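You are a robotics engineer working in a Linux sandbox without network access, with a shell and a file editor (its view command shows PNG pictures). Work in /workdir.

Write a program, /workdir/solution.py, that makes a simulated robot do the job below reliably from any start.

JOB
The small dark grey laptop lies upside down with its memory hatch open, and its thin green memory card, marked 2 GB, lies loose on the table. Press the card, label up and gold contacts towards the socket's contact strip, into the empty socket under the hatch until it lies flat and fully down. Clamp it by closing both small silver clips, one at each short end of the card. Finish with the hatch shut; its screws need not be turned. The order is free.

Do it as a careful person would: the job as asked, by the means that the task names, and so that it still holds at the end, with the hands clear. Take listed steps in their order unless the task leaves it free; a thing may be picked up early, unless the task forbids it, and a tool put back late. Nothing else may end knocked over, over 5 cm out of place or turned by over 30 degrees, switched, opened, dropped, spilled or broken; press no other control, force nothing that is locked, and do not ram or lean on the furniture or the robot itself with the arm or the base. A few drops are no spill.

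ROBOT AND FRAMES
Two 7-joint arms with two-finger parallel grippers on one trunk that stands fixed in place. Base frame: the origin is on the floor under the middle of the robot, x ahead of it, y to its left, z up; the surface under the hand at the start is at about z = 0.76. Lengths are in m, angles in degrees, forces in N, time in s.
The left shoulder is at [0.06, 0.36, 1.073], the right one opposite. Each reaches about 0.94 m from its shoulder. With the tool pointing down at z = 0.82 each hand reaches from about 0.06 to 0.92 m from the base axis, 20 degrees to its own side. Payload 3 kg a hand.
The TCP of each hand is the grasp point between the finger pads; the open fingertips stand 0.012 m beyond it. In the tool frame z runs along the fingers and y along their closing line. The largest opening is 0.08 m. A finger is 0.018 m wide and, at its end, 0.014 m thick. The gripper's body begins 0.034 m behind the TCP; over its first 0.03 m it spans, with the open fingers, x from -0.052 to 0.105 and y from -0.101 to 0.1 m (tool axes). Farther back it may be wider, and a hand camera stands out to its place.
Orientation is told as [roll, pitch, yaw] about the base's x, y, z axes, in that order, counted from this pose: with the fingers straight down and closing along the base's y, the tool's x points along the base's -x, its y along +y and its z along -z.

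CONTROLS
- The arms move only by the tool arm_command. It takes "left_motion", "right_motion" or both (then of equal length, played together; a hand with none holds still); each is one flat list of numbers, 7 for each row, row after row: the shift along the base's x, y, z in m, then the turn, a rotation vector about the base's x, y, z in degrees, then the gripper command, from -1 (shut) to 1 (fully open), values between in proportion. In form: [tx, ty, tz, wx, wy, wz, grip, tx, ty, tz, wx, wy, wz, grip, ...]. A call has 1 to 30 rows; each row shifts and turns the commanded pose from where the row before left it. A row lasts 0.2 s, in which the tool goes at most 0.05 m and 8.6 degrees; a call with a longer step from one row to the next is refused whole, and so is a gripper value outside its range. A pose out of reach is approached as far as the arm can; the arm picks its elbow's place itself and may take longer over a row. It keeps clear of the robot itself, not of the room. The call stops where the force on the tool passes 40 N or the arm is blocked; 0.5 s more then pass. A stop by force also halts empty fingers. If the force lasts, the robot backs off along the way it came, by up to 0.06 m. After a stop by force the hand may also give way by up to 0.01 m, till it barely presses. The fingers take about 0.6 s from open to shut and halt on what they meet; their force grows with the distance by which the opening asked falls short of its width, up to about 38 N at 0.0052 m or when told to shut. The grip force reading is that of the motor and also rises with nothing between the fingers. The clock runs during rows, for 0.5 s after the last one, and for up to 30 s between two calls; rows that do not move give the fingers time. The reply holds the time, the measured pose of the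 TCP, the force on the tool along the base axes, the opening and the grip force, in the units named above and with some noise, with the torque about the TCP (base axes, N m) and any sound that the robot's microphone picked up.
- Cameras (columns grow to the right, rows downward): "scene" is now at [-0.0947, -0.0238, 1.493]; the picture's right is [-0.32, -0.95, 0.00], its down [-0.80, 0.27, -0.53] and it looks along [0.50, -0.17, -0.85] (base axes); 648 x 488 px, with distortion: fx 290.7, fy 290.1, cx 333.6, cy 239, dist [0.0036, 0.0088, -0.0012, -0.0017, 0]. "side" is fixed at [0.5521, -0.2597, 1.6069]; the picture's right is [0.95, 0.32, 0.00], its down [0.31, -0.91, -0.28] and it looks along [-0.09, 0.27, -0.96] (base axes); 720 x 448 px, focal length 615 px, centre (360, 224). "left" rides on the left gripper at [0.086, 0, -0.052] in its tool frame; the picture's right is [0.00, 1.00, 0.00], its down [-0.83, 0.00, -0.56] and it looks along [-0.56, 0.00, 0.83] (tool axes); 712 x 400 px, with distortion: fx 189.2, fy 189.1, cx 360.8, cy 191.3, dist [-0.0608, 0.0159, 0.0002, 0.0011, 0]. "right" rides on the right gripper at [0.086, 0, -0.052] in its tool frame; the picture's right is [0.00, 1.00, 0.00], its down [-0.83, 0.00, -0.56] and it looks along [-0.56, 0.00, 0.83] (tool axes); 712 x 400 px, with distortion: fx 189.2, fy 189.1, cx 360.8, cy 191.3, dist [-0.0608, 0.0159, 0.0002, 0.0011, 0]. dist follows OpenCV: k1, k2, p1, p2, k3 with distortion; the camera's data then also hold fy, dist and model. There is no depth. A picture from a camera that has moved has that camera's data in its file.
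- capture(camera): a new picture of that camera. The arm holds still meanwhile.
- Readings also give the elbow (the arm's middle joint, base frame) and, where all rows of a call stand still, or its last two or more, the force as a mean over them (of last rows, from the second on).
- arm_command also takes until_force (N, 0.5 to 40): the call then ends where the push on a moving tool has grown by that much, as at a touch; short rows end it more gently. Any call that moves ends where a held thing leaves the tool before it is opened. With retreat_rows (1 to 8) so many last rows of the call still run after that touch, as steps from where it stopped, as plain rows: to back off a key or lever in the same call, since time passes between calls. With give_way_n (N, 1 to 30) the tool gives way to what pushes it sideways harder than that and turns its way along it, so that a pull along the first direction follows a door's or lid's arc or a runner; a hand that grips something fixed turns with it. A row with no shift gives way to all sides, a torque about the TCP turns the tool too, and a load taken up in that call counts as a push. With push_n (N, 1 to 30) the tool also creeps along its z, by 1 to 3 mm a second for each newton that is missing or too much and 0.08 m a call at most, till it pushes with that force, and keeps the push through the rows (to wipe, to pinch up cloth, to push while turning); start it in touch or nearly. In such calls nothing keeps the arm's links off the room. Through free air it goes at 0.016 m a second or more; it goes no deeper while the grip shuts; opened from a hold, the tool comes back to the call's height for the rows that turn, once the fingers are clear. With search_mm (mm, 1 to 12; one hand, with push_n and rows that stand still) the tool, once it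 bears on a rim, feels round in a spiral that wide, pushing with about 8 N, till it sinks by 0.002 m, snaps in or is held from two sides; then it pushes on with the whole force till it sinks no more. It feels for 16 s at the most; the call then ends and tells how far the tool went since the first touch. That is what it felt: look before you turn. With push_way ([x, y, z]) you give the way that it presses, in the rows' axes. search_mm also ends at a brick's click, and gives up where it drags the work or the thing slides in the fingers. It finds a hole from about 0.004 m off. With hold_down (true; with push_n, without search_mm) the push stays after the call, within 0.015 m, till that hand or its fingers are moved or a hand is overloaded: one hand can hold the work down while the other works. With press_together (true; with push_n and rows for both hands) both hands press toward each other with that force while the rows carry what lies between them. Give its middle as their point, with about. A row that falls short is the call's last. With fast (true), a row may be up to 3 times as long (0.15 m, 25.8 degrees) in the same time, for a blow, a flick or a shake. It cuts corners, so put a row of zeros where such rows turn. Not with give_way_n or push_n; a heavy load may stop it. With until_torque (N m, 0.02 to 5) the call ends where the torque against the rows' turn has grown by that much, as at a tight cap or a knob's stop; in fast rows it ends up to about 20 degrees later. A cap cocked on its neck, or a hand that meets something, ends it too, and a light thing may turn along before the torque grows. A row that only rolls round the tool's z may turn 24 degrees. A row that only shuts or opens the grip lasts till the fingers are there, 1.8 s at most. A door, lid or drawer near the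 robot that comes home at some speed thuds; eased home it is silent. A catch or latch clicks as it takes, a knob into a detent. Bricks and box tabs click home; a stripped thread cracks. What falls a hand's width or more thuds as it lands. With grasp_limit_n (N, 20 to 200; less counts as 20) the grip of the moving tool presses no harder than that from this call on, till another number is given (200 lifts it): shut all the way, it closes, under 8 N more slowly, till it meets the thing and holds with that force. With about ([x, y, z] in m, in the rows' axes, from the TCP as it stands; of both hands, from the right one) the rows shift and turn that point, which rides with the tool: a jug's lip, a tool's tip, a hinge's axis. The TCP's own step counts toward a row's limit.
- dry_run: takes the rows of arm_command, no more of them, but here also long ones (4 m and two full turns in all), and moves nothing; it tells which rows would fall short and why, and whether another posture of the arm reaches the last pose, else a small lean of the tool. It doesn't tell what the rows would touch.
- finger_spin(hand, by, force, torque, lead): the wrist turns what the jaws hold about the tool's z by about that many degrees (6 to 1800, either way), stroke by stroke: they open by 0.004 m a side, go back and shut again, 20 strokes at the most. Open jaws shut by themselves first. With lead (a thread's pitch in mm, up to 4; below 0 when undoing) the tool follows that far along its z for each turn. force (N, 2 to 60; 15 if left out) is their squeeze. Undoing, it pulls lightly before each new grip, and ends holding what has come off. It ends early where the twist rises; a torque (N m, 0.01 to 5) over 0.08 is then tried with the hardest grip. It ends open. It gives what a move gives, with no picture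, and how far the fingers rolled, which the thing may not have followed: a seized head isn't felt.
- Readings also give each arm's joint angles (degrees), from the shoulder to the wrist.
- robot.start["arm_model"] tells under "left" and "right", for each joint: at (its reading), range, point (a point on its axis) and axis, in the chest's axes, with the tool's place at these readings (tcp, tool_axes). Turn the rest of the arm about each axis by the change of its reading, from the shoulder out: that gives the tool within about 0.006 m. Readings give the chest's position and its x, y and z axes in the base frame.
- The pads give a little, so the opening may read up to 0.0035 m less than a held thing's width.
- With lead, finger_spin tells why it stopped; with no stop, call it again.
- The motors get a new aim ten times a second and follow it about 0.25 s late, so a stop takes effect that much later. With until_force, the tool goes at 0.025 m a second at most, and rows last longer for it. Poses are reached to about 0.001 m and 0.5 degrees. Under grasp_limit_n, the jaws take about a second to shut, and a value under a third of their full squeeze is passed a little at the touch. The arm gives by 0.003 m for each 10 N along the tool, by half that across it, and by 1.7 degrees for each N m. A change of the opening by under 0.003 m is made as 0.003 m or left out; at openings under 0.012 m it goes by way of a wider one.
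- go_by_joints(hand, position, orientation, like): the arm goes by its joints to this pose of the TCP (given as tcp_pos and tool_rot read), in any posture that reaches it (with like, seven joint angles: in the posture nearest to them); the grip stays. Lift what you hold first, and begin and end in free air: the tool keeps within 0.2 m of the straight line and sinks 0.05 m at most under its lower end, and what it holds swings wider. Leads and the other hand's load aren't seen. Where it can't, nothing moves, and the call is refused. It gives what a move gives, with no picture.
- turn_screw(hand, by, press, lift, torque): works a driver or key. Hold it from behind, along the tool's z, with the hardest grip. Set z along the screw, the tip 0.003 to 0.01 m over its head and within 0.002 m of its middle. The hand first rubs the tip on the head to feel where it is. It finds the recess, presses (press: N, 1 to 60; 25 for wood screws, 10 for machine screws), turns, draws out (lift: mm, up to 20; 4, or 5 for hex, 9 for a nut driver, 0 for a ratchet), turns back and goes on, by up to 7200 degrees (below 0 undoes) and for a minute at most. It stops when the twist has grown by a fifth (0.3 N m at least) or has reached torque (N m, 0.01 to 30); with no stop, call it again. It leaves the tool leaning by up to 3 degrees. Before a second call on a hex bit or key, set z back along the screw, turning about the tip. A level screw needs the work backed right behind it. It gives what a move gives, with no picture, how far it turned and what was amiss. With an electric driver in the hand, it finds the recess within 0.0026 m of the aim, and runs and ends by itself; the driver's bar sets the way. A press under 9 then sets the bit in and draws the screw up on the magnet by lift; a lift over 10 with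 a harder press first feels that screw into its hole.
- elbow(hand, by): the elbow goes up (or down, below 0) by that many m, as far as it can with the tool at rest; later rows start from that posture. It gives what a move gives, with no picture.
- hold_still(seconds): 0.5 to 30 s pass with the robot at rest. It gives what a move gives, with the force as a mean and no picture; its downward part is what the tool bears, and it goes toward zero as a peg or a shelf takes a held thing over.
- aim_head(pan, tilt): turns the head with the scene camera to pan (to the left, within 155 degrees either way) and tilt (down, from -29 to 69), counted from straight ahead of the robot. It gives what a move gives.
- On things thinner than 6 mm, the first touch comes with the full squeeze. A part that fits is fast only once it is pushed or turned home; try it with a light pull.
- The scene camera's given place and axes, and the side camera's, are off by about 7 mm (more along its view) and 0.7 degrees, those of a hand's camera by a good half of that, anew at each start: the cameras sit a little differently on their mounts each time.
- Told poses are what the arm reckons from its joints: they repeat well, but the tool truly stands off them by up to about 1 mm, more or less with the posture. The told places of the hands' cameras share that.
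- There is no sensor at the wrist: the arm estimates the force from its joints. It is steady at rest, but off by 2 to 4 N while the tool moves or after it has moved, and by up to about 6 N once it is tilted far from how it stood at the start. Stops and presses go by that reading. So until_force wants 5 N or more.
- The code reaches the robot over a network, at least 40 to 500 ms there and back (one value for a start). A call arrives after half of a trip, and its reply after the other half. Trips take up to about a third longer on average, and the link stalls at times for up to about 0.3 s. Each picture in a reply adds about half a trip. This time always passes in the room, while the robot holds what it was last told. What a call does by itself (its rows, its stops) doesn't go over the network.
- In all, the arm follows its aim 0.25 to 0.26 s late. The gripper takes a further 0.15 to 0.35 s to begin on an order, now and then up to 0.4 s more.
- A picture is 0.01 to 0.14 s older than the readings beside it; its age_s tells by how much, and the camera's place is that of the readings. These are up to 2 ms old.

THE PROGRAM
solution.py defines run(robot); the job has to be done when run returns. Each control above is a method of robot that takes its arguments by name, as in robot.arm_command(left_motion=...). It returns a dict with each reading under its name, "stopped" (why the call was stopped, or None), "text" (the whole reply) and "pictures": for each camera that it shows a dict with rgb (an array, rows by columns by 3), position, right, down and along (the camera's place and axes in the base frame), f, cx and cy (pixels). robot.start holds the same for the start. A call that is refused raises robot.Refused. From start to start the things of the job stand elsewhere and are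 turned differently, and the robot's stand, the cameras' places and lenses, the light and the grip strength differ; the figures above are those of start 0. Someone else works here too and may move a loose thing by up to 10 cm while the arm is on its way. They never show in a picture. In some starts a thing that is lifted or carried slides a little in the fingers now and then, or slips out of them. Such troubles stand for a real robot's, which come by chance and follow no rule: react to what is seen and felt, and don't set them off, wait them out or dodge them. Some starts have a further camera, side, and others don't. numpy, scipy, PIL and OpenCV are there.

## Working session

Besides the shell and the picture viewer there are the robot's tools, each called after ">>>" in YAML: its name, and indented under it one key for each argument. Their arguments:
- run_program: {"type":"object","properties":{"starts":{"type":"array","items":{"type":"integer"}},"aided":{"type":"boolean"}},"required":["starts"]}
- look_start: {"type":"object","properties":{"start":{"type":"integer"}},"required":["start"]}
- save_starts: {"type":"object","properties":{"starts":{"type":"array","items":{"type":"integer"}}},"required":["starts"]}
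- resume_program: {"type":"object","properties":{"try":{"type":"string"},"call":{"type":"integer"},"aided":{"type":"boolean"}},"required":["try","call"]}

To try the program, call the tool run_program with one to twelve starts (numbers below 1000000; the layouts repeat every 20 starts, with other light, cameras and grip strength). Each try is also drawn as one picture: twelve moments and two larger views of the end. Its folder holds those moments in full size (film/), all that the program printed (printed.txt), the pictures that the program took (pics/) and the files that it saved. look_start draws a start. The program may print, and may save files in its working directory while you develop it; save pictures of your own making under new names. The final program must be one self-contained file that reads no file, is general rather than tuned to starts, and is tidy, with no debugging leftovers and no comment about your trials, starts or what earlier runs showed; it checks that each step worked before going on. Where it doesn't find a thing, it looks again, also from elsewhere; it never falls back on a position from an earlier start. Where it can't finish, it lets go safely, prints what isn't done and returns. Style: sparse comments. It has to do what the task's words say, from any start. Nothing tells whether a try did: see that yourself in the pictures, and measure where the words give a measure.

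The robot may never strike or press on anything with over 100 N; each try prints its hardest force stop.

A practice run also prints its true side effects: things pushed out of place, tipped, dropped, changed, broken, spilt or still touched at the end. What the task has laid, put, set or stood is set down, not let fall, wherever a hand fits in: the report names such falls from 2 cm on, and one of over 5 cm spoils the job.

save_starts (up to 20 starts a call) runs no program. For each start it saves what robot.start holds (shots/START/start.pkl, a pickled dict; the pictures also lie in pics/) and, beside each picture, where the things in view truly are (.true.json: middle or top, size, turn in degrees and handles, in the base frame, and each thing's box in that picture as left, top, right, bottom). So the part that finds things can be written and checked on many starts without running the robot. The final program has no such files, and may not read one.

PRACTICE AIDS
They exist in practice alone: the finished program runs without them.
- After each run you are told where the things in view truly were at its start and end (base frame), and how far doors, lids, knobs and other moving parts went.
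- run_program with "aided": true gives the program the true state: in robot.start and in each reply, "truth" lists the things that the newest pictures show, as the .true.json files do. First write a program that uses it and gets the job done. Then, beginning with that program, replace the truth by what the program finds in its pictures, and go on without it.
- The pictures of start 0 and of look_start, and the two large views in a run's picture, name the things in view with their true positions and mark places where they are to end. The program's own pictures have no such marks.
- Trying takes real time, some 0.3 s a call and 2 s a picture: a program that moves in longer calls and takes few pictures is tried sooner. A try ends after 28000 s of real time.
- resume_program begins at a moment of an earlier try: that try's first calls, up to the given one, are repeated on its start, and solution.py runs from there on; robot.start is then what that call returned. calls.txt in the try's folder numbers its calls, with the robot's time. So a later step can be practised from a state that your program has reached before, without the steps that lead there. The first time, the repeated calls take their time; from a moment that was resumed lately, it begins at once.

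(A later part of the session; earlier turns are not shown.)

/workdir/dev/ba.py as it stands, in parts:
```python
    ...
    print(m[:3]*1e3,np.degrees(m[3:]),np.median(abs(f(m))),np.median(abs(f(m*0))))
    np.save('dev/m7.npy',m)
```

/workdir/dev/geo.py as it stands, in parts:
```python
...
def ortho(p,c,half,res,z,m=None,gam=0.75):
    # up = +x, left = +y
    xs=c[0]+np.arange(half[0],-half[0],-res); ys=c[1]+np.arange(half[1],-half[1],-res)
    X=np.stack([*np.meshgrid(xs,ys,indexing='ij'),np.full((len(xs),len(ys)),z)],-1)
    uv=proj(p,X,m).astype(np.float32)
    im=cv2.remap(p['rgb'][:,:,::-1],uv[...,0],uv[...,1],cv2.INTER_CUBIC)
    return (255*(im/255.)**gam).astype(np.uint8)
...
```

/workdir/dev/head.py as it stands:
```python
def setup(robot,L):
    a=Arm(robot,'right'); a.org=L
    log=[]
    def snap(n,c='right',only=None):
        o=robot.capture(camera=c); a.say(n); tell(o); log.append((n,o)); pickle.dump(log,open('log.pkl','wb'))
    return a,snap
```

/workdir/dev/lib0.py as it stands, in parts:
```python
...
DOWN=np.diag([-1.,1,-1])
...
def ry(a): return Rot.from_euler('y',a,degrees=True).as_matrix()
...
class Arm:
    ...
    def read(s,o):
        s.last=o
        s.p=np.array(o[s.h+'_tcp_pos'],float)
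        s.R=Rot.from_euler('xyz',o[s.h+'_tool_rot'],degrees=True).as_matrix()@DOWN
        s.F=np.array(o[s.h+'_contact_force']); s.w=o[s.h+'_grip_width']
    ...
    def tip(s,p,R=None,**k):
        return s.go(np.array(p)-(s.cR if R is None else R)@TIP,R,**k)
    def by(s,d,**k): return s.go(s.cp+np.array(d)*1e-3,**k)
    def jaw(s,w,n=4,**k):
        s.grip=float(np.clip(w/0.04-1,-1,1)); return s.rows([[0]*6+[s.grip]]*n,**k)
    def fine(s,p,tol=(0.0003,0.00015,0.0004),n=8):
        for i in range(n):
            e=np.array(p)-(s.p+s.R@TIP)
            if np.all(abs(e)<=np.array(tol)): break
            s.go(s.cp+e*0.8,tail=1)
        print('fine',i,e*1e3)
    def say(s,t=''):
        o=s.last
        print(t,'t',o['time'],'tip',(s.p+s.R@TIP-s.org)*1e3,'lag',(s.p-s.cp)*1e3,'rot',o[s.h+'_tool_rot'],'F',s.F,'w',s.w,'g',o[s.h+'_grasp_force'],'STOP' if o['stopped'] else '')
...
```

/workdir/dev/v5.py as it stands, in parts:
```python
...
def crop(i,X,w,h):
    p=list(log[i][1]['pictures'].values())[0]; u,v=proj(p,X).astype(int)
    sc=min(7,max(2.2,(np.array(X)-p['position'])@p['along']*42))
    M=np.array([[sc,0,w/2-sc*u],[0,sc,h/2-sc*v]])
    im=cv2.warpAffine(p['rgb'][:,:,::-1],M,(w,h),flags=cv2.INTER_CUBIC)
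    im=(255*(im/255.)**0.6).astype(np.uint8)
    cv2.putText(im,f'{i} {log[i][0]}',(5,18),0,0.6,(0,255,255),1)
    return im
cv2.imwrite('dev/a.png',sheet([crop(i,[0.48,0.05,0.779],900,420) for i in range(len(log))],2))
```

>>> resume_program:
  try: "011_start7"
  call: 132
  aided: true

```text
start 7: the program ran to its end; ended at 186 s after 11 calls; force stops 0; side effects: none; picture: runs/012_start7/film.png
truly, at the start (base frame, m): small laptop middle [0.47, 0.05, 0.773], turned 90.0 degrees; right memory clip middle [0.472, 0.09, 0.782], turned to 65.0 degrees (shut 0.0, open 65.0); memory hatch middle [0.425, 0.05, 0.825], turned to 118.2 degrees (shut 0.0, open 120.0); pliers middle [0.697, -0.067, 0.768], turned 100.0 degrees; drinking glass middle [0.58, 0.51, 0.815], turned 90.0 degrees; kitchen scale middle [0.37, 0.33, 0.769], turned -90.0 degrees; spray bottle middle [0.88, -0.15, 0.895], turned 120.0 degrees; water beaker middle [0.71, 0.52, 0.825], turned 90.0 degrees; memory module middle [0.31, 0.1, 0.762], turned 90.0 degrees; microfibre cloth middle [0.799, 0.251, 0.763], its own corners [[0.976, 0.094, 0.763], [0.955, 0.417, 0.764], [0.632, 0.402, 0.763], [0.653, 0.08, 0.765]], 100% lying open; kitchen scale tare button middle [0.284, 0.275, 0.779], slid to -0.0 (shut 0.0, open 0.002)
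truly, at the end (base frame, m): small laptop middle [0.471, 0.05, 0.773], turned 90.0 degrees; memory hatch middle [0.488, 0.05, 0.788], turned to 1.1 degrees (shut 0.0, open 120.0); right hatch screw middle [0.518, 0.09, 0.791], turned to -0.0 degrees (shut 0.0, open 1440.0); left hatch screw middle [0.518, 0.01, 0.791], turned to 0.0 degrees (shut 0.0, open 1440.0); memory module middle [0.481, 0.05, 0.782], turned 90.0 degrees; pliers middle [0.697, -0.067, 0.768], turned 100.0 degrees; kitchen scale middle [0.37, 0.33, 0.769], turned -90.0 degrees; kitchen scale tare button middle [0.284, 0.275, 0.779], slid to -0.0 (shut 0.0, open 0.002); drinking glass middle [0.58, 0.51, 0.815], turned 90.0 degrees; microfibre cloth middle [0.799, 0.251, 0.763], its own corners [[0.976, 0.094, 0.763], [0.955, 0.417, 0.764], [0.632, 0.402, 0.763], [0.653, 0.08, 0.765]], 100% lying open; water beaker middle [0.71, 0.52, 0.825], turned 90.0 degrees; spray bottle middle [0.88, -0.15, 0.895], turned 120.0 degrees; parts bin middle [0.55, 0.73, 0.797], turned 160.0 degrees
truly, parts that move: right memory clip turns from 0 (shut) to 65 (open) degrees: 65 at the start, -0 to 65 on the way, -0 at the end; memory hatch turns from 0 (shut) to 120 (open) degrees: 118.2 at the start, 1.1 to 119.3 on the way, 1.1 at the end; kitchen scale tare button slides from 0 (shut) to 2 (open) mm: -0 at the start, -0 to -0 on the way, -0 at the end; left memory clip turns from 0 (shut) to 65 (open) degrees: 65 at the start, 0 to 65 on the way, -0 at the end; spray bottle trigger turns from 0 (shut) to 20 (open) degrees: -0 at the start, -0 to -0 on the way, -0 at the end; right hatch screw turns from 0 (shut) to 1440 (open) degrees: -0 at the start, -0 to -0 on the way, -0 at the end; left hatch screw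 turns from 0 (shut) to 1440 (open) degrees: 0 at the start, 0 to 0 on the way, 0 at the end
   >> stopped in row 17 (right hand): touch
touch t 175.1 tip [43.12  0.1  30.  ] lag [0. 0. 0.] rot [0.0, -0.1, 0.2] F [-1.3 -0.6  0.9] w 0.0323 g 0.1 STOP
       small laptop [0.47, 0.049, 0.773] y90.0 t0 [0.76, 0.786] | hatch 1.1 | module [0.48, 0.049, 0.782] y90.0 t0 [0.781, 0.784]
press t 176.7 tip [43.14  0.2  30.  ] lag [0.  0.1 2. ] rot [0.0, -0.2, 0.2] F [-3.  -1.8  5. ] w 0.0323 g 0.2 
       small laptop [0.47, 0.049, 0.773] y90.0 t0 [0.76, 0.786] | hatch 1.1 | module [0.48, 0.049, 0.782] y90.0 t0 [0.781, 0.784]
press t 178.2 tip [43.16  0.2  29.9 ] lag [0.  0.1 3.9] rot [0.0, -0.3, 0.2] F [-4.7 -3.5  9.4] w 0.0323 g 0.1 
       small laptop [0.47, 0.049, 0.773] y90.0 t0 [0.76, 0.786] | hatch 1.1 | module [0.48, 0.049, 0.782] y90.0 t0 [0.781, 0.784]
press t 179.6 tip [43.18  0.2  29.9 ] lag [0.  0.1 5.9] rot [0.0, -0.4, 0.2] F [-6.1 -4.9 13.6] w 0.0323 g 0.2 
       small laptop [0.47, 0.049, 0.773] y90.0 t0 [0.76, 0.786] | hatch 1.1 | module [0.48, 0.049, 0.782] y90.0 t0 [0.781, 0.784]
press t 181.0 tip [43.6   0.62 30.  ] lag [0.4 0.5 8. ] rot [0.1, -0.5, 0.2] F [-6.8 -5.4 17.8] w 0.0329 g 1.3 
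       small laptop [0.471, 0.05, 0.773] y90.0 t0 [0.76, 0.786] | hatch 1.1 | module [0.481, 0.05, 0.782] y90.0 t0 [0.781, 0.784]
press t 182.5 tip [43.63  0.72 30.  ] lag [ 0.4  0.6 10. ] rot [0.1, -0.6, 0.2] F [-6.7 -7.1 21.3] w 0.0327 g 1.5 
       small laptop [0.471, 0.05, 0.773] y90.0 t0 [0.76, 0.786] | hatch 1.1 | module [0.481, 0.05, 0.782] y90.0 t0 [0.781, 0.784]
press t 183.9 tip [43.63  0.72 30.  ] lag [ 0.4  0.6 12. ] rot [0.1, -0.6, 0.2] F [-8.3 -8.6 25.7] w 0.0327 g 1.0 
       small laptop [0.471, 0.05, 0.773] y90.0 t0 [0.76, 0.786] | hatch 1.1 | module [0.481, 0.05, 0.782] y90.0 t0 [0.781, 0.784]
up t 186.2 tip [43.32  0.6  58.1 ] lag [0.2 0.5 0.1] rot [0.0, -0.1, 0.2] F [-1.9 -1.1 -1.3] w 0.0323 g 0.1 
       small laptop [0.471, 0.05, 0.773] y90.0 t0 [0.76, 0.786] | hatch 1.1 | module [0.481, 0.05, 0.782] y90.0 t0 [0.781, 0.784]
```

```bash
cd /workdir && cat > dev/e12.py <<'EOF'
def run(robot):
    k=int(open('/workdir/dev/counter.txt').read()); open('/workdir/dev/counter.txt','w').write(str(k+1))
    dx,dy=[(-2,0),(0,1.1),(0,-1.1),(-4.5,0),(0,2.0),(2.5,0)][k]
    print('case',dx,dy)
    L=np.array([0.47,0.05,0.76])
    a,snap=setup(robot,L); a.grip=-1
    R=ry(20)@DOWN
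    p=L+[0.008+dx*1e-3,dy*1e-3,0.033]
    a.tip(p,R,step=0.005); a.fine(p,n=4)
    a.by([0,0,-3.8],step=0.0005,until_force=5,tail=2); snap('low')
    a.jaw(0.0715,n=5); snap('released')
    a.by([4,0,14],step=0.004); snap('up')
    a.jaw(0,n=5)
    a.tip(L+[0.001,0,0.034],R,tail=1)
    a.by([0,0,-10],step=0.0005,until_force=5); a.say('touch')
    for i in range(4):
        a.by([0.3,0.3,-2],tail=3); a.say('press')
    a.by([0,0,15],step=0.003,tail=3)
    a.tip(L+[0.03,0,0.10],R)
    a.tip(L+[0.10,0,0.08],DOWN)
    a.tip(L+[0.09,0,0.038],DOWN,tail=1); snap('top')
EOF
echo 0 > dev/counter.txt; cat dev/lib0.py dev/head.py dev/e12.py > solution.py
```

```text
(no output)
```

>>> resume_program:
  try: "006_start7"
  call: 27
  aided: true

```text
start 7: the program ran to its end; ended at 64 s after 21 calls; force stops 0; side effects: none; picture: runs/013_start7/film.png
truly, at the start (base frame, m): small laptop middle [0.47, 0.05, 0.773], turned 90.0 degrees; right memory clip middle [0.472, 0.09, 0.782], turned to 65.0 degrees (shut 0.0, open 65.0); memory hatch middle [0.425, 0.05, 0.825], turned to 118.2 degrees (shut 0.0, open 120.0); pliers middle [0.697, -0.067, 0.768], turned 100.0 degrees; drinking glass middle [0.58, 0.51, 0.815], turned 90.0 degrees; kitchen scale middle [0.37, 0.33, 0.769], turned -90.0 degrees; spray bottle middle [0.88, -0.15, 0.895], turned 120.0 degrees; water beaker middle [0.71, 0.52, 0.825], turned 90.0 degrees; memory module middle [0.31, 0.1, 0.762], turned 90.0 degrees; microfibre cloth middle [0.799, 0.251, 0.763], its own corners [[0.976, 0.094, 0.763], [0.955, 0.417, 0.764], [0.632, 0.402, 0.763], [0.653, 0.08, 0.765]], 100% lying open; kitchen scale tare button middle [0.284, 0.275, 0.779], slid to -0.0 (shut 0.0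, open 0.002)
truly, at the end (base frame, m): small laptop middle [0.471, 0.051, 0.773], turned 90.0 degrees; left memory clip middle [0.473, 0.011, 0.782], turned to 65.0 degrees (shut 0.0, open 65.0); right memory clip middle [0.473, 0.09, 0.782], turned to 65.0 degrees (shut 0.0, open 65.0); memory hatch middle [0.425, 0.051, 0.825], turned to 118.6 degrees (shut 0.0, open 120.0); memory module middle [0.481, 0.051, 0.782], turned 90.0 degrees; pliers middle [0.697, -0.067, 0.768], turned 100.0 degrees; microfibre cloth middle [0.799, 0.251, 0.763], its own corners [[0.976, 0.094, 0.763], [0.955, 0.417, 0.764], [0.632, 0.402, 0.763], [0.653, 0.08, 0.765]], 100% lying open; kitchen scale middle [0.37, 0.33, 0.769], turned -90.0 degrees; drinking glass middle [0.58, 0.51, 0.815], turned 90.0 degrees; kitchen scale tare button middle [0.284, 0.275, 0.779], slid to -0.0 (shut 0.0, open 0.002); spray bottle middle [0.88, -0.15, 0.895], turned 120.0 degrees; water beaker middle [0.71, 0.52, 0.825], turned 90.0 degrees; parts bin middle [0.55, 0.73, 0.797], turned 160.0 degrees
truly, parts that move: right memory clip turns from 0 (shut) to 65 (open) degrees: 65 at the start, 65 to 65 on the way, 65 at the end; memory hatch turns from 0 (shut) to 120 (open) degrees: 118.2 at the start, 118.2 to 118.6 on the way, 118.6 at the end; kitchen scale tare button slides from 0 (shut) to 2 (open) mm: -0 at the start, -0 to -0 on the way, -0 at the end; left memory clip turns from 0 (shut) to 65 (open) degrees: 65 at the start, 65 to 65 on the way, 65 at the end; left hatch screw turns from 0 (shut) to 1440 (open) degrees: -0 at the start, -0 to -0 on the way, 0 at the end; right hatch screw turns from 0 (shut) to 1440 (open) degrees: -0 at the start, -0 to -0 on the way, 0 at the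 end
case -2 0
fine 2 [-0.12  0.    0.28]
low t 38.7 tip [ 6.22  0.1  28.52] lag [ 0.38  0.42 -0.33] rot [0.0, 19.9, 0.0] F [-1.   1.6  0.3] w 0.0668 g 18.5 
       small laptop [0.47, 0.05, 0.773] y90.0 t0 [0.76, 0.786] | left clip 65.0 | right clip 65.0 | hatch 118.2 | module [0.479, 0.05, 0.789] y90.0 t20 [0.782, 0.796]
released t 40.8 tip [ 6.32  0.2  28.62] lag [ 0.48  0.52 -0.23] rot [0.0, 19.9, 0.0] F [-1.2  1.7  0.4] w 0.0712 g 0.0 
       small laptop [0.47, 0.05, 0.773] y90.0 t0 [0.76, 0.786] | left clip 65.0 | right clip 65.0 | hatch 118.2 | module [0.478, 0.05, 0.782] y90.0 t0 [0.78, 0.784]
up t 42.5 tip [ 9.82 -0.4  42.92] lag [-0.02 -0.08  0.07] rot [0.0, 19.9, 0.0] F [-2.8 -0.3 -1.6] w 0.0717 g 0.1 
       small laptop [0.47, 0.05, 0.773] y90.0 t0 [0.76, 0.786] | left clip 65.0 | right clip 65.0 | hatch 118.3 | module [0.478, 0.05, 0.782] y90.0 t0 [0.78, 0.784]
   >> heard: snap | stopped in row 18 (right hand): touch
touch t 51.6 tip [ 1.52 -0.3  27.42] lag [0. 0. 0.] rot [0.0, 19.9, 0.0] F [-2.1  0.3  1.5] w 0.0 g 0.1 STOP
press t 53.0 tip [ 1.52 -0.2  27.32] lag [-0.3 -0.2  1.9] rot [0.0, 19.9, 0.0] F [-3.6 -1.   5.9] w 0.0 g 0.1 
press t 54.4 tip [ 1.74  0.1  27.21] lag [-0.4 -0.2  3.8] rot [0.0, 19.8, 0.0] F [-5.4 -2.4 10.3] w 0.0 g 0.2 
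press t 55.9 tip [ 2.75  1.4  27.3 ] lag [0.3 0.8 5.9] rot [0.0, 19.7, 0.0] F [-6.8 -3.5 14. ] w 0.0 g 0.0 
press t 57.3 tip [ 2.75  1.4  27.2 ] lag [-0.   0.5  7.8] rot [0.0, 19.7, 0.0] F [-9.6 -6.1 20. ] w 0.0 g 0.0 
top t 63.3 tip [90.34 -0.1  38.6 ] lag [ 0.4 -0.1  0.6] rot [0.0, 0.3, 0.0] F [-1.2  0.3 -0.7] w 0.0 g 0.1 
       small laptop [0.471, 0.051, 0.773] y90.0 t0 [0.76, 0.786] | left clip 65.0 | right clip 65.0 | hatch 118.6 | module [0.481, 0.051, 0.782] y90.0 t0 [0.781, 0.784]
```

>>> resume_program:
  try: "006_start7"
  call: 27
  aided: true

```text
start 7: the program ran to its end; ended at 65 s after 23 calls; force stops 0; side effects: none; picture: runs/014_start7/film.png
truly, at the start (base frame, m): small laptop middle [0.47, 0.05, 0.773], turned 90.0 degrees; right memory clip middle [0.472, 0.09, 0.782], turned to 65.0 degrees (shut 0.0, open 65.0); memory hatch middle [0.425, 0.05, 0.825], turned to 118.2 degrees (shut 0.0, open 120.0); pliers middle [0.697, -0.067, 0.768], turned 100.0 degrees; drinking glass middle [0.58, 0.51, 0.815], turned 90.0 degrees; kitchen scale middle [0.37, 0.33, 0.769], turned -90.0 degrees; spray bottle middle [0.88, -0.15, 0.895], turned 120.0 degrees; water beaker middle [0.71, 0.52, 0.825], turned 90.0 degrees; memory module middle [0.31, 0.1, 0.762], turned 90.0 degrees; microfibre cloth middle [0.799, 0.251, 0.763], its own corners [[0.976, 0.094, 0.763], [0.955, 0.417, 0.764], [0.632, 0.402, 0.763], [0.653, 0.08, 0.765]], 100% lying open; kitchen scale tare button middle [0.284, 0.275, 0.779], slid to -0.0 (shut 0.0, open 0.002)
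truly, at the end (base frame, m): small laptop middle [0.471, 0.051, 0.773], turned 90.0 degrees; left memory clip middle [0.473, 0.011, 0.782], turned to 65.0 degrees (shut 0.0, open 65.0); right memory clip middle [0.473, 0.091, 0.782], turned to 65.0 degrees (shut 0.0, open 65.0); memory hatch middle [0.426, 0.051, 0.825], turned to 118.5 degrees (shut 0.0, open 120.0); memory module middle [0.481, 0.053, 0.785], turned 90.0 degrees; pliers middle [0.697, -0.067, 0.768], turned 100.0 degrees; microfibre cloth middle [0.799, 0.251, 0.763], its own corners [[0.976, 0.094, 0.763], [0.955, 0.417, 0.764], [0.632, 0.402, 0.763], [0.653, 0.08, 0.765]], 100% lying open; kitchen scale middle [0.37, 0.33, 0.769], turned -90.0 degrees; drinking glass middle [0.58, 0.51, 0.815], turned 90.0 degrees; kitchen scale tare button middle [0.284, 0.275, 0.779], slid to -0.0 (shut 0.0, open 0.002); spray bottle middle [0.88, -0.15, 0.895], turned 120.0 degrees; water beaker middle [0.71, 0.52, 0.825], turned 90.0 degrees; parts bin middle [0.55, 0.73, 0.797], turned 160.0 degrees
truly, parts that move: right memory clip turns from 0 (shut) to 65 (open) degrees: 65 at the start, 65 to 65 on the way, 65 at the end; memory hatch turns from 0 (shut) to 120 (open) degrees: 118.2 at the start, 118.2 to 118.5 on the way, 118.5 at the end; kitchen scale tare button slides from 0 (shut) to 2 (open) mm: -0 at the start, -0 to -0 on the way, -0 at the end; left memory clip turns from 0 (shut) to 65 (open) degrees: 65 at the start, 65 to 65 on the way, 65 at the end; left hatch screw turns from 0 (shut) to 1440 (open) degrees: -0 at the start, -0 to -0 on the way, 0 at the end; right hatch screw turns from 0 (shut) to 1440 (open) degrees: -0 at the start, -0 to -0 on the way, 0 at the end
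case 0 1.1
fine 3 [-0.02 -0.2  -0.22]
low t 40.6 tip [ 8.14  1.2  29.91] lag [0.07 0.09 0.78] rot [0.0, 19.8, 0.0] F [-2.7 -0.7  3.7] w 0.0668 g 18.3 
       small laptop [0.47, 0.05, 0.773] y90.0 t0 [0.76, 0.786] | left clip 65.0 | right clip 65.0 | hatch 118.2 | module [0.48, 0.051, 0.79] y90.0 t20 [0.784, 0.797]
released t 42.9 tip [ 8.34  1.41 29.55] lag [0.37 0.29 0.38] rot [0.1, 20.3, 0.1] F [-1.  -0.8  2.5] w 0.0717 g 0.1 
       small laptop [0.47, 0.05, 0.773] y90.0 t0 [0.76, 0.786] | left clip 65.0 | right clip 65.0 | hatch 118.2 | module [0.48, 0.051, 0.785] y90.0 t6 [0.78, 0.79]
up t 44.5 tip [11.84  1.08 42.85] lag [-0.13 -0.01 -0.32] rot [-0.1, 20.3, 0.0] F [-1.4 -0.5 -0.5] w 0.0717 g 0.1 
       small laptop [0.47, 0.05, 0.773] y90.0 t0 [0.76, 0.786] | left clip 65.0 | right clip 65.0 | hatch 118.3 | module [0.48, 0.051, 0.785] y90.0 t6 [0.78, 0.79]
   >> stopped in row 12 (right hand): touch
touch t 52.5 tip [ 1.14 -0.02 30.55] lag [0. 0. 0.] rot [-0.1, 20.3, 0.0] F [-0.3  0.7  3. ] w 0.0 g 0.2 STOP
press t 54.0 tip [ 1.24  0.2  30.15] lag [-0.2 -0.1  1.6] rot [0.0, 20.3, 0.0] F [-1.6 -0.1  6.6] w 0.0 g 0.0 
press t 55.4 tip [ 1.56  0.39 30.04] lag [-0.2 -0.2  3.5] rot [0.0, 20.2, 0.1] F [-3.  -1.4 11.1] w 0.0 g 0.1 
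press t 56.9 tip [ 2.06  0.62 29.94] lag [-0.  -0.3  5.4] rot [0.1, 20.2, 0.0] F [-5.3 -3.6 17. ] w 0.0 g 0.1 
press t 58.3 tip [ 3.4   2.04 29.72] lag [1.  0.8 7.2] rot [0.2, 20.0, 0.0] F [-7.  -4.2 20.9] w 0.0 g 0.1 
top t 64.3 tip [90.44  0.36 38.  ] lag [0.4 0.3 0. ] rot [0.3, -0.2, 0.0] F [ 0.  -0.6 -0.1] w 0.0 g 0.1 
       small laptop [0.471, 0.051, 0.773] y90.0 t0 [0.76, 0.786] | left clip 65.0 | right clip 65.0 | hatch 118.5 | module [0.481, 0.053, 0.785] y90.0 t6 [0.78, 0.79]
```

```bash
cd /workdir && sed -i 's/\[(-2,0),(0,1.1),(0,-1.1),(-4.5,0),(0,2.0),(2.5,0)\]/[(-2,0),(0,1.1),(0,-0.8),(-4.5,0),(-1,0.6),(2.5,0)]/; s/a.by(\[0.3,0.3,-2\]/a.by([-0.7,-0.7,-2]/' dev/e12.py && cat dev/lib0.py dev/head.py dev/e12.py > solution.py; cat dev/counter.txt
```

```text
2
```

>>> resume_program:
  try: "006_start7"
  call: 27
  aided: true

```text
start 7: the program ran to its end; ended at 63 s after 22 calls; force stops 0; side effects: none; picture: runs/015_start7/film.png
truly, at the start (base frame, m): small laptop middle [0.47, 0.05, 0.773], turned 90.0 degrees; right memory clip middle [0.472, 0.09, 0.782], turned to 65.0 degrees (shut 0.0, open 65.0); memory hatch middle [0.425, 0.05, 0.825], turned to 118.2 degrees (shut 0.0, open 120.0); pliers middle [0.697, -0.067, 0.768], turned 100.0 degrees; drinking glass middle [0.58, 0.51, 0.815], turned 90.0 degrees; kitchen scale middle [0.37, 0.33, 0.769], turned -90.0 degrees; spray bottle middle [0.88, -0.15, 0.895], turned 120.0 degrees; water beaker middle [0.71, 0.52, 0.825], turned 90.0 degrees; memory module middle [0.31, 0.1, 0.762], turned 90.0 degrees; microfibre cloth middle [0.799, 0.251, 0.763], its own corners [[0.976, 0.094, 0.763], [0.955, 0.417, 0.764], [0.632, 0.402, 0.763], [0.653, 0.08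, 0.765]], 100% lying open; kitchen scale tare button middle [0.284, 0.275, 0.779], slid to -0.0 (shut 0.0, open 0.002)
truly, at the end (base frame, m): small laptop middle [0.47, 0.05, 0.773], turned 90.0 degrees; left memory clip middle [0.472, 0.011, 0.782], turned to 65.0 degrees (shut 0.0, open 65.0); right memory clip middle [0.472, 0.09, 0.782], turned to 65.0 degrees (shut 0.0, open 65.0); memory hatch middle [0.424, 0.05, 0.825], turned to 118.4 degrees (shut 0.0, open 120.0); memory module middle [0.477, 0.047, 0.785], turned 90.0 degrees; pliers middle [0.697, -0.067, 0.768], turned 100.0 degrees; microfibre cloth middle [0.799, 0.251, 0.763], its own corners [[0.976, 0.094, 0.763], [0.955, 0.417, 0.764], [0.632, 0.402, 0.763], [0.653, 0.08, 0.765]], 100% lying open; kitchen scale middle [0.37, 0.33, 0.769], turned -90.0 degrees; drinking glass middle [0.58, 0.51, 0.815], turned 90.0 degrees; kitchen scale tare button middle [0.284, 0.275, 0.779], slid to -0.0 (shut 0.0, open 0.002); spray bottle middle [0.88, -0.15, 0.895], turned 120.0 degrees; water beaker middle [0.71, 0.52, 0.825], turned 90.0 degrees; parts bin middle [0.55, 0.73, 0.797], turned 160.0 degrees
truly, parts that move: right memory clip turns from 0 (shut) to 65 (open) degrees: 65 at the start, 65 to 65 on the way, 65 at the end; memory hatch turns from 0 (shut) to 120 (open) degrees: 118.2 at the start, 118.2 to 118.4 on the way, 118.4 at the end; kitchen scale tare button slides from 0 (shut) to 2 (open) mm: -0 at the start, -0 to -0 on the way, -0 at the end; left memory clip turns from 0 (shut) to 65 (open) degrees: 65 at the start, 65 to 65 on the way, 65 at the end; left hatch screw turns from 0 (shut) to 1440 (open) degrees: -0 at the start, -0 to -0 on the way, 0 at the end; right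 hatch screw turns from 0 (shut) to 1440 (open) degrees: -0 at the start, -0 to -0 on the way, 0 at the end
case 0 -0.8
fine 3 [-0.12  0.   -0.22]
low t 39.6 tip [ 8.64 -0.7  29.61] lag [0.79 0.02 0.54] rot [0.0, 19.8, 0.0] F [-1.9 -0.5  2.9] w 0.0668 g 19.3 
       small laptop [0.47, 0.05, 0.773] y90.0 t0 [0.76, 0.786] | left clip 65.0 | right clip 65.0 | hatch 118.2 | module [0.481, 0.049, 0.79] y90.0 t20 [0.784, 0.797]
released t 41.6 tip [ 7.34 -0.84 29.05] lag [-0.41 -0.08 -0.06] rot [-0.2, 20.3, 0.0] F [-0.9 -0.6  0.9] w 0.0717 g 0.0 
       small laptop [0.47, 0.05, 0.773] y90.0 t0 [0.76, 0.786] | left clip 65.0 | right clip 65.0 | hatch 118.2 | module [0.48, 0.049, 0.785] y90.0 t4 [0.78, 0.789]
up t 43.3 tip [11.84 -0.42 43.15] lag [0.09 0.32 0.04] rot [-0.1, 20.3, 0.0] F [-0.4 -0.1 -0.4] w 0.0717 g 0.0 
       small laptop [0.47, 0.05, 0.773] y90.0 t0 [0.76, 0.786] | left clip 65.0 | right clip 65.0 | hatch 118.2 | module [0.48, 0.049, 0.785] y90.0 t4 [0.78, 0.789]
   >> stopped in row 13 (right hand): touch
touch t 51.4 tip [ 1.14 -0.34 30.15] lag [0. 0. 0.] rot [-0.2, 20.3, 0.0] F [-1.8 -0.8  1.9] w 0.0 g 0.1 STOP
press t 52.8 tip [ 0.86 -0.34 29.84] lag [0.4 0.7 1.7] rot [-0.2, 20.2, 0.0] F [-0.9 -0.9  4.5] w 0.0 g 0.5 
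press t 54.2 tip [ 0.8  -0.4  29.62] lag [1.  1.3 3.5] rot [0.0, 20.0, 0.0] F [-0.6  0.6  8.7] w 0.0 g 0.0 
press t 55.7 tip [ 1.1  -0.4  29.52] lag [2.  2.  5.4] rot [0.0, 20.0, 0.0] F [-1.9 -0.4 13.5] w 0.0 g 0.1 
press t 57.1 tip [ 0.94 -0.59 29.51] lag [2.5 2.5 7.4] rot [0.1, 19.8, 0.1] F [-1.3  1.1 17.5] w 0.0 g 0.1 
top t 63.1 tip [89.86  0.   37.7 ] lag [-0.2 -0.1 -0.3] rot [0.5, -0.3, 0.1] F [-1.5  1.7  1.9] w 0.0 g 0.1 
       small laptop [0.47, 0.05, 0.773] y90.0 t0 [0.76, 0.786] | left clip 65.0 | right clip 65.0 | hatch 118.4 | module [0.477, 0.047, 0.785] y90.0 t4 [0.78, 0.789]
```

>>> resume_program:
  try: "006_start7"
  call: 27
  aided: true

```text
start 7: the program ran to its end; ended at 62 s after 19 calls; force stops 0; side effects: none; picture: runs/016_start7/film.png
truly, at the start (base frame, m): small laptop middle [0.47, 0.05, 0.773], turned 90.0 degrees; right memory clip middle [0.472, 0.09, 0.782], turned to 65.0 degrees (shut 0.0, open 65.0); memory hatch middle [0.425, 0.05, 0.825], turned to 118.2 degrees (shut 0.0, open 120.0); pliers middle [0.697, -0.067, 0.768], turned 100.0 degrees; drinking glass middle [0.58, 0.51, 0.815], turned 90.0 degrees; kitchen scale middle [0.37, 0.33, 0.769], turned -90.0 degrees; spray bottle middle [0.88, -0.15, 0.895], turned 120.0 degrees; water beaker middle [0.71, 0.52, 0.825], turned 90.0 degrees; memory module middle [0.31, 0.1, 0.762], turned 90.0 degrees; microfibre cloth middle [0.799, 0.251, 0.763], its own corners [[0.976, 0.094, 0.763], [0.955, 0.417, 0.764], [0.632, 0.402, 0.763], [0.653, 0.08, 0.765]], 100% lying open; kitchen scale tare button middle [0.284, 0.275, 0.779], slid to -0.0 (shut 0.0, open 0.002)
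truly, at the end (base frame, m): small laptop middle [0.47, 0.05, 0.773], turned 90.0 degrees; left memory clip middle [0.472, 0.01, 0.782], turned to 65.0 degrees (shut 0.0, open 65.0); right memory clip middle [0.472, 0.089, 0.782], turned to 65.0 degrees (shut 0.0, open 65.0); memory hatch middle [0.424, 0.05, 0.825], turned to 118.5 degrees (shut 0.0, open 120.0); memory module middle [0.475, 0.049, 0.782], turned 92.0 degrees; pliers middle [0.697, -0.067, 0.768], turned 100.0 degrees; microfibre cloth middle [0.799, 0.251, 0.763], its own corners [[0.976, 0.094, 0.763], [0.955, 0.417, 0.764], [0.632, 0.402, 0.763], [0.653, 0.08, 0.765]], 100% lying open; kitchen scale middle [0.37, 0.33, 0.769], turned -90.0 degrees; drinking glass middle [0.58, 0.51, 0.815], turned 90.0 degrees; kitchen scale tare button middle [0.284, 0.275, 0.779], slid to -0.0 (shut 0.0, open 0.002); spray bottle middle [0.88, -0.15, 0.895], turned 120.0 degrees; water beaker middle [0.71, 0.52, 0.825], turned 90.0 degrees; parts bin middle [0.55, 0.73, 0.797], turned 160.0 degrees
truly, parts that move: right memory clip turns from 0 (shut) to 65 (open) degrees: 65 at the start, 65 to 65 on the way, 65 at the end; memory hatch turns from 0 (shut) to 120 (open) degrees: 118.2 at the start, 118.2 to 118.5 on the way, 118.5 at the end; kitchen scale tare button slides from 0 (shut) to 2 (open) mm: -0 at the start, -0 to -0 on the way, -0 at the end; left memory clip turns from 0 (shut) to 65 (open) degrees: 65 at the start, 65 to 65 on the way, 65 at the end; left hatch screw turns from 0 (shut) to 1440 (open) degrees: -0 at the start, -0 to -0 on the way, 0 at the end; right hatch screw turns from 0 (shut) to 1440 (open) degrees: -0 at the start, -0 to -0 on the way, 0 at the end
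case -4.5 0
fine 0 [ 0.18  0.1  -0.02]
low t 36.7 tip [ 3.62  0.1  29.02] lag [ 0.1   0.1  -0.18] rot [0.0, 19.9, 0.0] F [-2.5  1.2 -1.2] w 0.0668 g 19.1 
       small laptop [0.47, 0.05, 0.773] y90.0 t0 [0.76, 0.786] | left clip 65.0 | right clip 65.0 | hatch 118.2 | module [0.476, 0.05, 0.79] y90.0 t20 [0.783, 0.797]
released t 38.7 tip [ 3.72  0.1  29.22] lag [0.2  0.1  0.02] rot [0.0, 19.9, 0.0] F [-3.   1.4 -0.2] w 0.0717 g 0.0 
       small laptop [0.47, 0.05, 0.773] y90.0 t0 [0.76, 0.786] | left clip 65.0 | right clip 65.0 | hatch 118.2 | module [0.477, 0.05, 0.782] y90.0 t0 [0.78, 0.784]
up t 40.4 tip [ 8.22 -0.4  43.22] lag [ 0.7  -0.4   0.02] rot [0.0, 19.9, 0.0] F [-2.2  0.5 -0.5] w 0.0717 g 0.0 
       small laptop [0.47, 0.05, 0.773] y90.0 t0 [0.76, 0.786] | left clip 65.0 | right clip 65.0 | hatch 118.2 | module [0.477, 0.05, 0.782] y90.0 t0 [0.78, 0.784]
   >> stopped in row 18 (right hand): touch
touch t 49.6 tip [ 1.82  0.2  27.42] lag [0. 0. 0.] rot [0.0, 19.9, 0.0] F [-1.1  0.4 -0.7] w 0.0 g 0.1 STOP
press t 51.0 tip [ 1.44 -0.29 27.41] lag [0.3 0.2 2. ] rot [0.1, 19.8, 0.1] F [-1.1  1.3  2.7] w 0.0 g 0.1 
press t 52.5 tip [ 1.37 -0.47 27.3 ] lag [0.9 0.7 3.9] rot [0.2, 19.6, 0.1] F [0.6 2.2 6.2] w 0.0 g 0.0 
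press t 53.9 tip [ 1.27 -0.47 27.2 ] lag [1.5 1.4 5.8] rot [0.2, 19.6, 0.1] F [-1.   1.  11.1] w 0.0 g 0.2 
press t 55.4 tip [ 1.21 -0.43 27.08] lag [2.1 2.1 7.7] rot [0.4, 19.4, 0.2] F [ 0.   3.  14.8] w 0.0 g 0.0 
top t 61.3 tip [89.34 -0.3  38.6 ] lag [-0.6 -0.3  0.6] rot [0.0, 0.3, 0.0] F [-0.5 -0.7  0.3] w 0.0 g 0.2 
       small laptop [0.47, 0.05, 0.773] y90.0 t0 [0.76, 0.786] | left clip 65.0 | right clip 65.0 | hatch 118.5 | module [0.475, 0.049, 0.782] y92.0 t0 [0.78, 0.784]
```

>>> resume_program:
  try: "006_start7"
  call: 27
  aided: true

```text
start 7: the program ran to its end; ended at 65 s after 23 calls; force stops 1, the hardest at 50 N; side effects: none; picture: runs/017_start7/film.png
truly, at the start (base frame, m): small laptop middle [0.47, 0.05, 0.773], turned 90.0 degrees; right memory clip middle [0.472, 0.09, 0.782], turned to 65.0 degrees (shut 0.0, open 65.0); memory hatch middle [0.425, 0.05, 0.825], turned to 118.2 degrees (shut 0.0, open 120.0); pliers middle [0.697, -0.067, 0.768], turned 100.0 degrees; drinking glass middle [0.58, 0.51, 0.815], turned 90.0 degrees; kitchen scale middle [0.37, 0.33, 0.769], turned -90.0 degrees; spray bottle middle [0.88, -0.15, 0.895], turned 120.0 degrees; water beaker middle [0.71, 0.52, 0.825], turned 90.0 degrees; memory module middle [0.31, 0.1, 0.762], turned 90.0 degrees; microfibre cloth middle [0.799, 0.251, 0.763], its own corners [[0.976, 0.094, 0.763], [0.955, 0.417, 0.764], [0.632, 0.402, 0.763], [0.653, 0.08, 0.765]], 100% lying open; kitchen scale tare button middle [0.284, 0.275, 0.779], slid to -0.0 (shut 0.0, open 0.002)
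truly, at the end (base frame, m): small laptop middle [0.469, 0.049, 0.773], turned 90.0 degrees; left memory clip middle [0.471, 0.01, 0.782], turned to 65.0 degrees (shut 0.0, open 65.0); right memory clip middle [0.471, 0.089, 0.782], turned to 65.0 degrees (shut 0.0, open 65.0); memory hatch middle [0.424, 0.049, 0.825], turned to 118.4 degrees (shut 0.0, open 120.0); memory module middle [0.479, 0.049, 0.782], turned 90.0 degrees; pliers middle [0.697, -0.067, 0.768], turned 100.0 degrees; microfibre cloth middle [0.799, 0.251, 0.763], its own corners [[0.976, 0.094, 0.763], [0.955, 0.417, 0.764], [0.632, 0.402, 0.763], [0.653, 0.08, 0.765]], 100% lying open; kitchen scale middle [0.37, 0.33, 0.769], turned -90.0 degrees; drinking glass middle [0.58, 0.51, 0.815], turned 90.0 degrees; kitchen scale tare button middle [0.284, 0.275, 0.779], slid to -0.0 (shut 0.0, open 0.002); spray bottle middle [0.88, -0.15, 0.895], turned 120.0 degrees; water beaker middle [0.71, 0.52, 0.825], turned 90.0 degrees; parts bin middle [0.55, 0.73, 0.797], turned 160.0 degrees
truly, parts that move: right memory clip turns from 0 (shut) to 65 (open) degrees: 65 at the start, 65 to 65 on the way, 65 at the end; memory hatch turns from 0 (shut) to 120 (open) degrees: 118.2 at the start, 118.2 to 118.4 on the way, 118.4 at the end; kitchen scale tare button slides from 0 (shut) to 2 (open) mm: -0 at the start, -0 to -0 on the way, -0 at the end; left memory clip turns from 0 (shut) to 65 (open) degrees: 65 at the start, 65 to 65 on the way, 65 at the end; left hatch screw turns from 0 (shut) to 1440 (open) degrees: -0 at the start, -0 to -0 on the way, 0 at the end; right hatch screw turns from 0 (shut) to 1440 (open) degrees: -0 at the start, -0 to -0 on the way, 0 at the end
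case -1 0.6
fine 3 [0.18 0.4  0.08]
low t 40.6 tip [ 7.42  0.2  29.22] lag [ 0.29 -0.72  0.16] rot [0.0, 19.9, 0.0] F [-2.   0.5 -0.9] w 0.0668 g 18.3 
       small laptop [0.47, 0.05, 0.773] y90.0 t0 [0.76, 0.786] | left clip 65.0 | right clip 65.0 | hatch 118.2 | module [0.48, 0.05, 0.79] y90.0 t20 [0.783, 0.797]
   >> stops so far: 1, the hardest at 50 N | stopped in row 1 (right hand): the force on the tool passed its limit at 50 N (the readings are from after the stop); the commanded pose is now the measured one
released t 42.0 tip [ 7.52  0.2  29.42] lag [0. 0. 0.] rot [0.0, 19.9, 0.0] F [-0.6 -0.9  0.4] w 0.0716 g 0.0 STOP
       small laptop [0.47, 0.05, 0.773] y90.0 t0 [0.76, 0.786] | left clip 65.0 | right clip 65.0 | hatch 118.2 | module [0.479, 0.05, 0.782] y90.0 t0 [0.78, 0.784]
   >> stops so far: 1, the hardest at 50 N
up t 43.7 tip [10.82  0.5  43.42] lag [-0.7  0.3 -0. ] rot [0.0, 19.9, 0.0] F [-0.4 -0.8 -0.2] w 0.0717 g 0.1 
       small laptop [0.47, 0.05, 0.773] y90.0 t0 [0.76, 0.786] | left clip 65.0 | right clip 65.0 | hatch 118.2 | module [0.479, 0.05, 0.782] y90.0 t0 [0.78, 0.784]
   >> stops so far: 1, the hardest at 50 N
   >> stops so far: 1, the hardest at 50 N
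   >> heard: snap | stops so far: 1, the hardest at 50 N | stopped in row 18 (right hand): touch
touch t 52.9 tip [ 1.42  0.3  27.82] lag [0. 0. 0.] rot [0.0, 19.9, 0.0] F [-2.5 -0.3  0.3] w 0.0 g 0.0 STOP
   >> stops so far: 1, the hardest at 50 N
press t 54.3 tip [ 0.95  0.12 27.5 ] lag [0.2 0.5 1.7] rot [0.1, 19.7, 0.0] F [0.  0.4 3.5] w 0.0 g 0.0 
   >> stops so far: 1, the hardest at 50 N
press t 55.7 tip [ 0.97  0.06 27.4 ] lag [0.9 1.1 3.6] rot [0.3, 19.6, 0.1] F [-0.3  2.   7.4] w 0.0 g 0.0 
   >> stops so far: 1, the hardest at 50 N
press t 57.2 tip [ 1.01  0.06 27.28] lag [1.6 1.8 5.5] rot [0.3, 19.4, 0.1] F [ 0.5  1.8 11.4] w 0.0 g 0.0 
   >> stops so far: 1, the hardest at 50 N
press t 58.6 tip [ 0.93  0.09 27.17] lag [2.2 2.5 7.4] rot [0.5, 19.3, 0.2] F [ 1.1  3.8 15.2] w 0.0 g 0.1 
   >> stops so far: 1, the hardest at 50 N
   >> stops so far: 1, the hardest at 50 N
   >> stops so far: 1, the hardest at 50 N
   >> stops so far: 1, the hardest at 50 N
top t 64.8 tip [90.2 -0.1 37.6] lag [ 0.2 -0.1 -0.4] rot [0.0, 0.0, 0.1] F [-0.8 -1.4  0.6] w 0.0 g 0.2 
       small laptop [0.469, 0.049, 0.773] y90.0 t0 [0.76, 0.786] | left clip 65.0 | right clip 65.0 | hatch 118.4 | module [0.479, 0.049, 0.782] y90.0 t0 [0.781, 0.784]
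```

```bash
cd /workdir && cat > dev/v6.py <<'EOF'
import sys; sys.path.insert(0,'dev')
from geo import *
m=np.load('dev/m7.npy')
rows=[]
for r in sys.argv[1:]:
    log=pickle.load(open(f'runs/{r}_start7/log.pkl','rb'))
    ims=[]
    for n,o in log:
        if n=='released': continue
        p=o['pictures']['right']
        im=ortho(p,[0.48,0.05],[0.030,0.058],0.00018,0.784,m)
        cv2.putText(im,f'{r} {n}',(5,18),0,0.55,(0,255,255),1); ims.append(im)
    rows.append(np.hstack(ims))
cv2.imwrite('dev/a.png',np.vstack(rows))
EOF
python3 dev/v6.py 013 014 015 016 017
```

```text
(no output)
```

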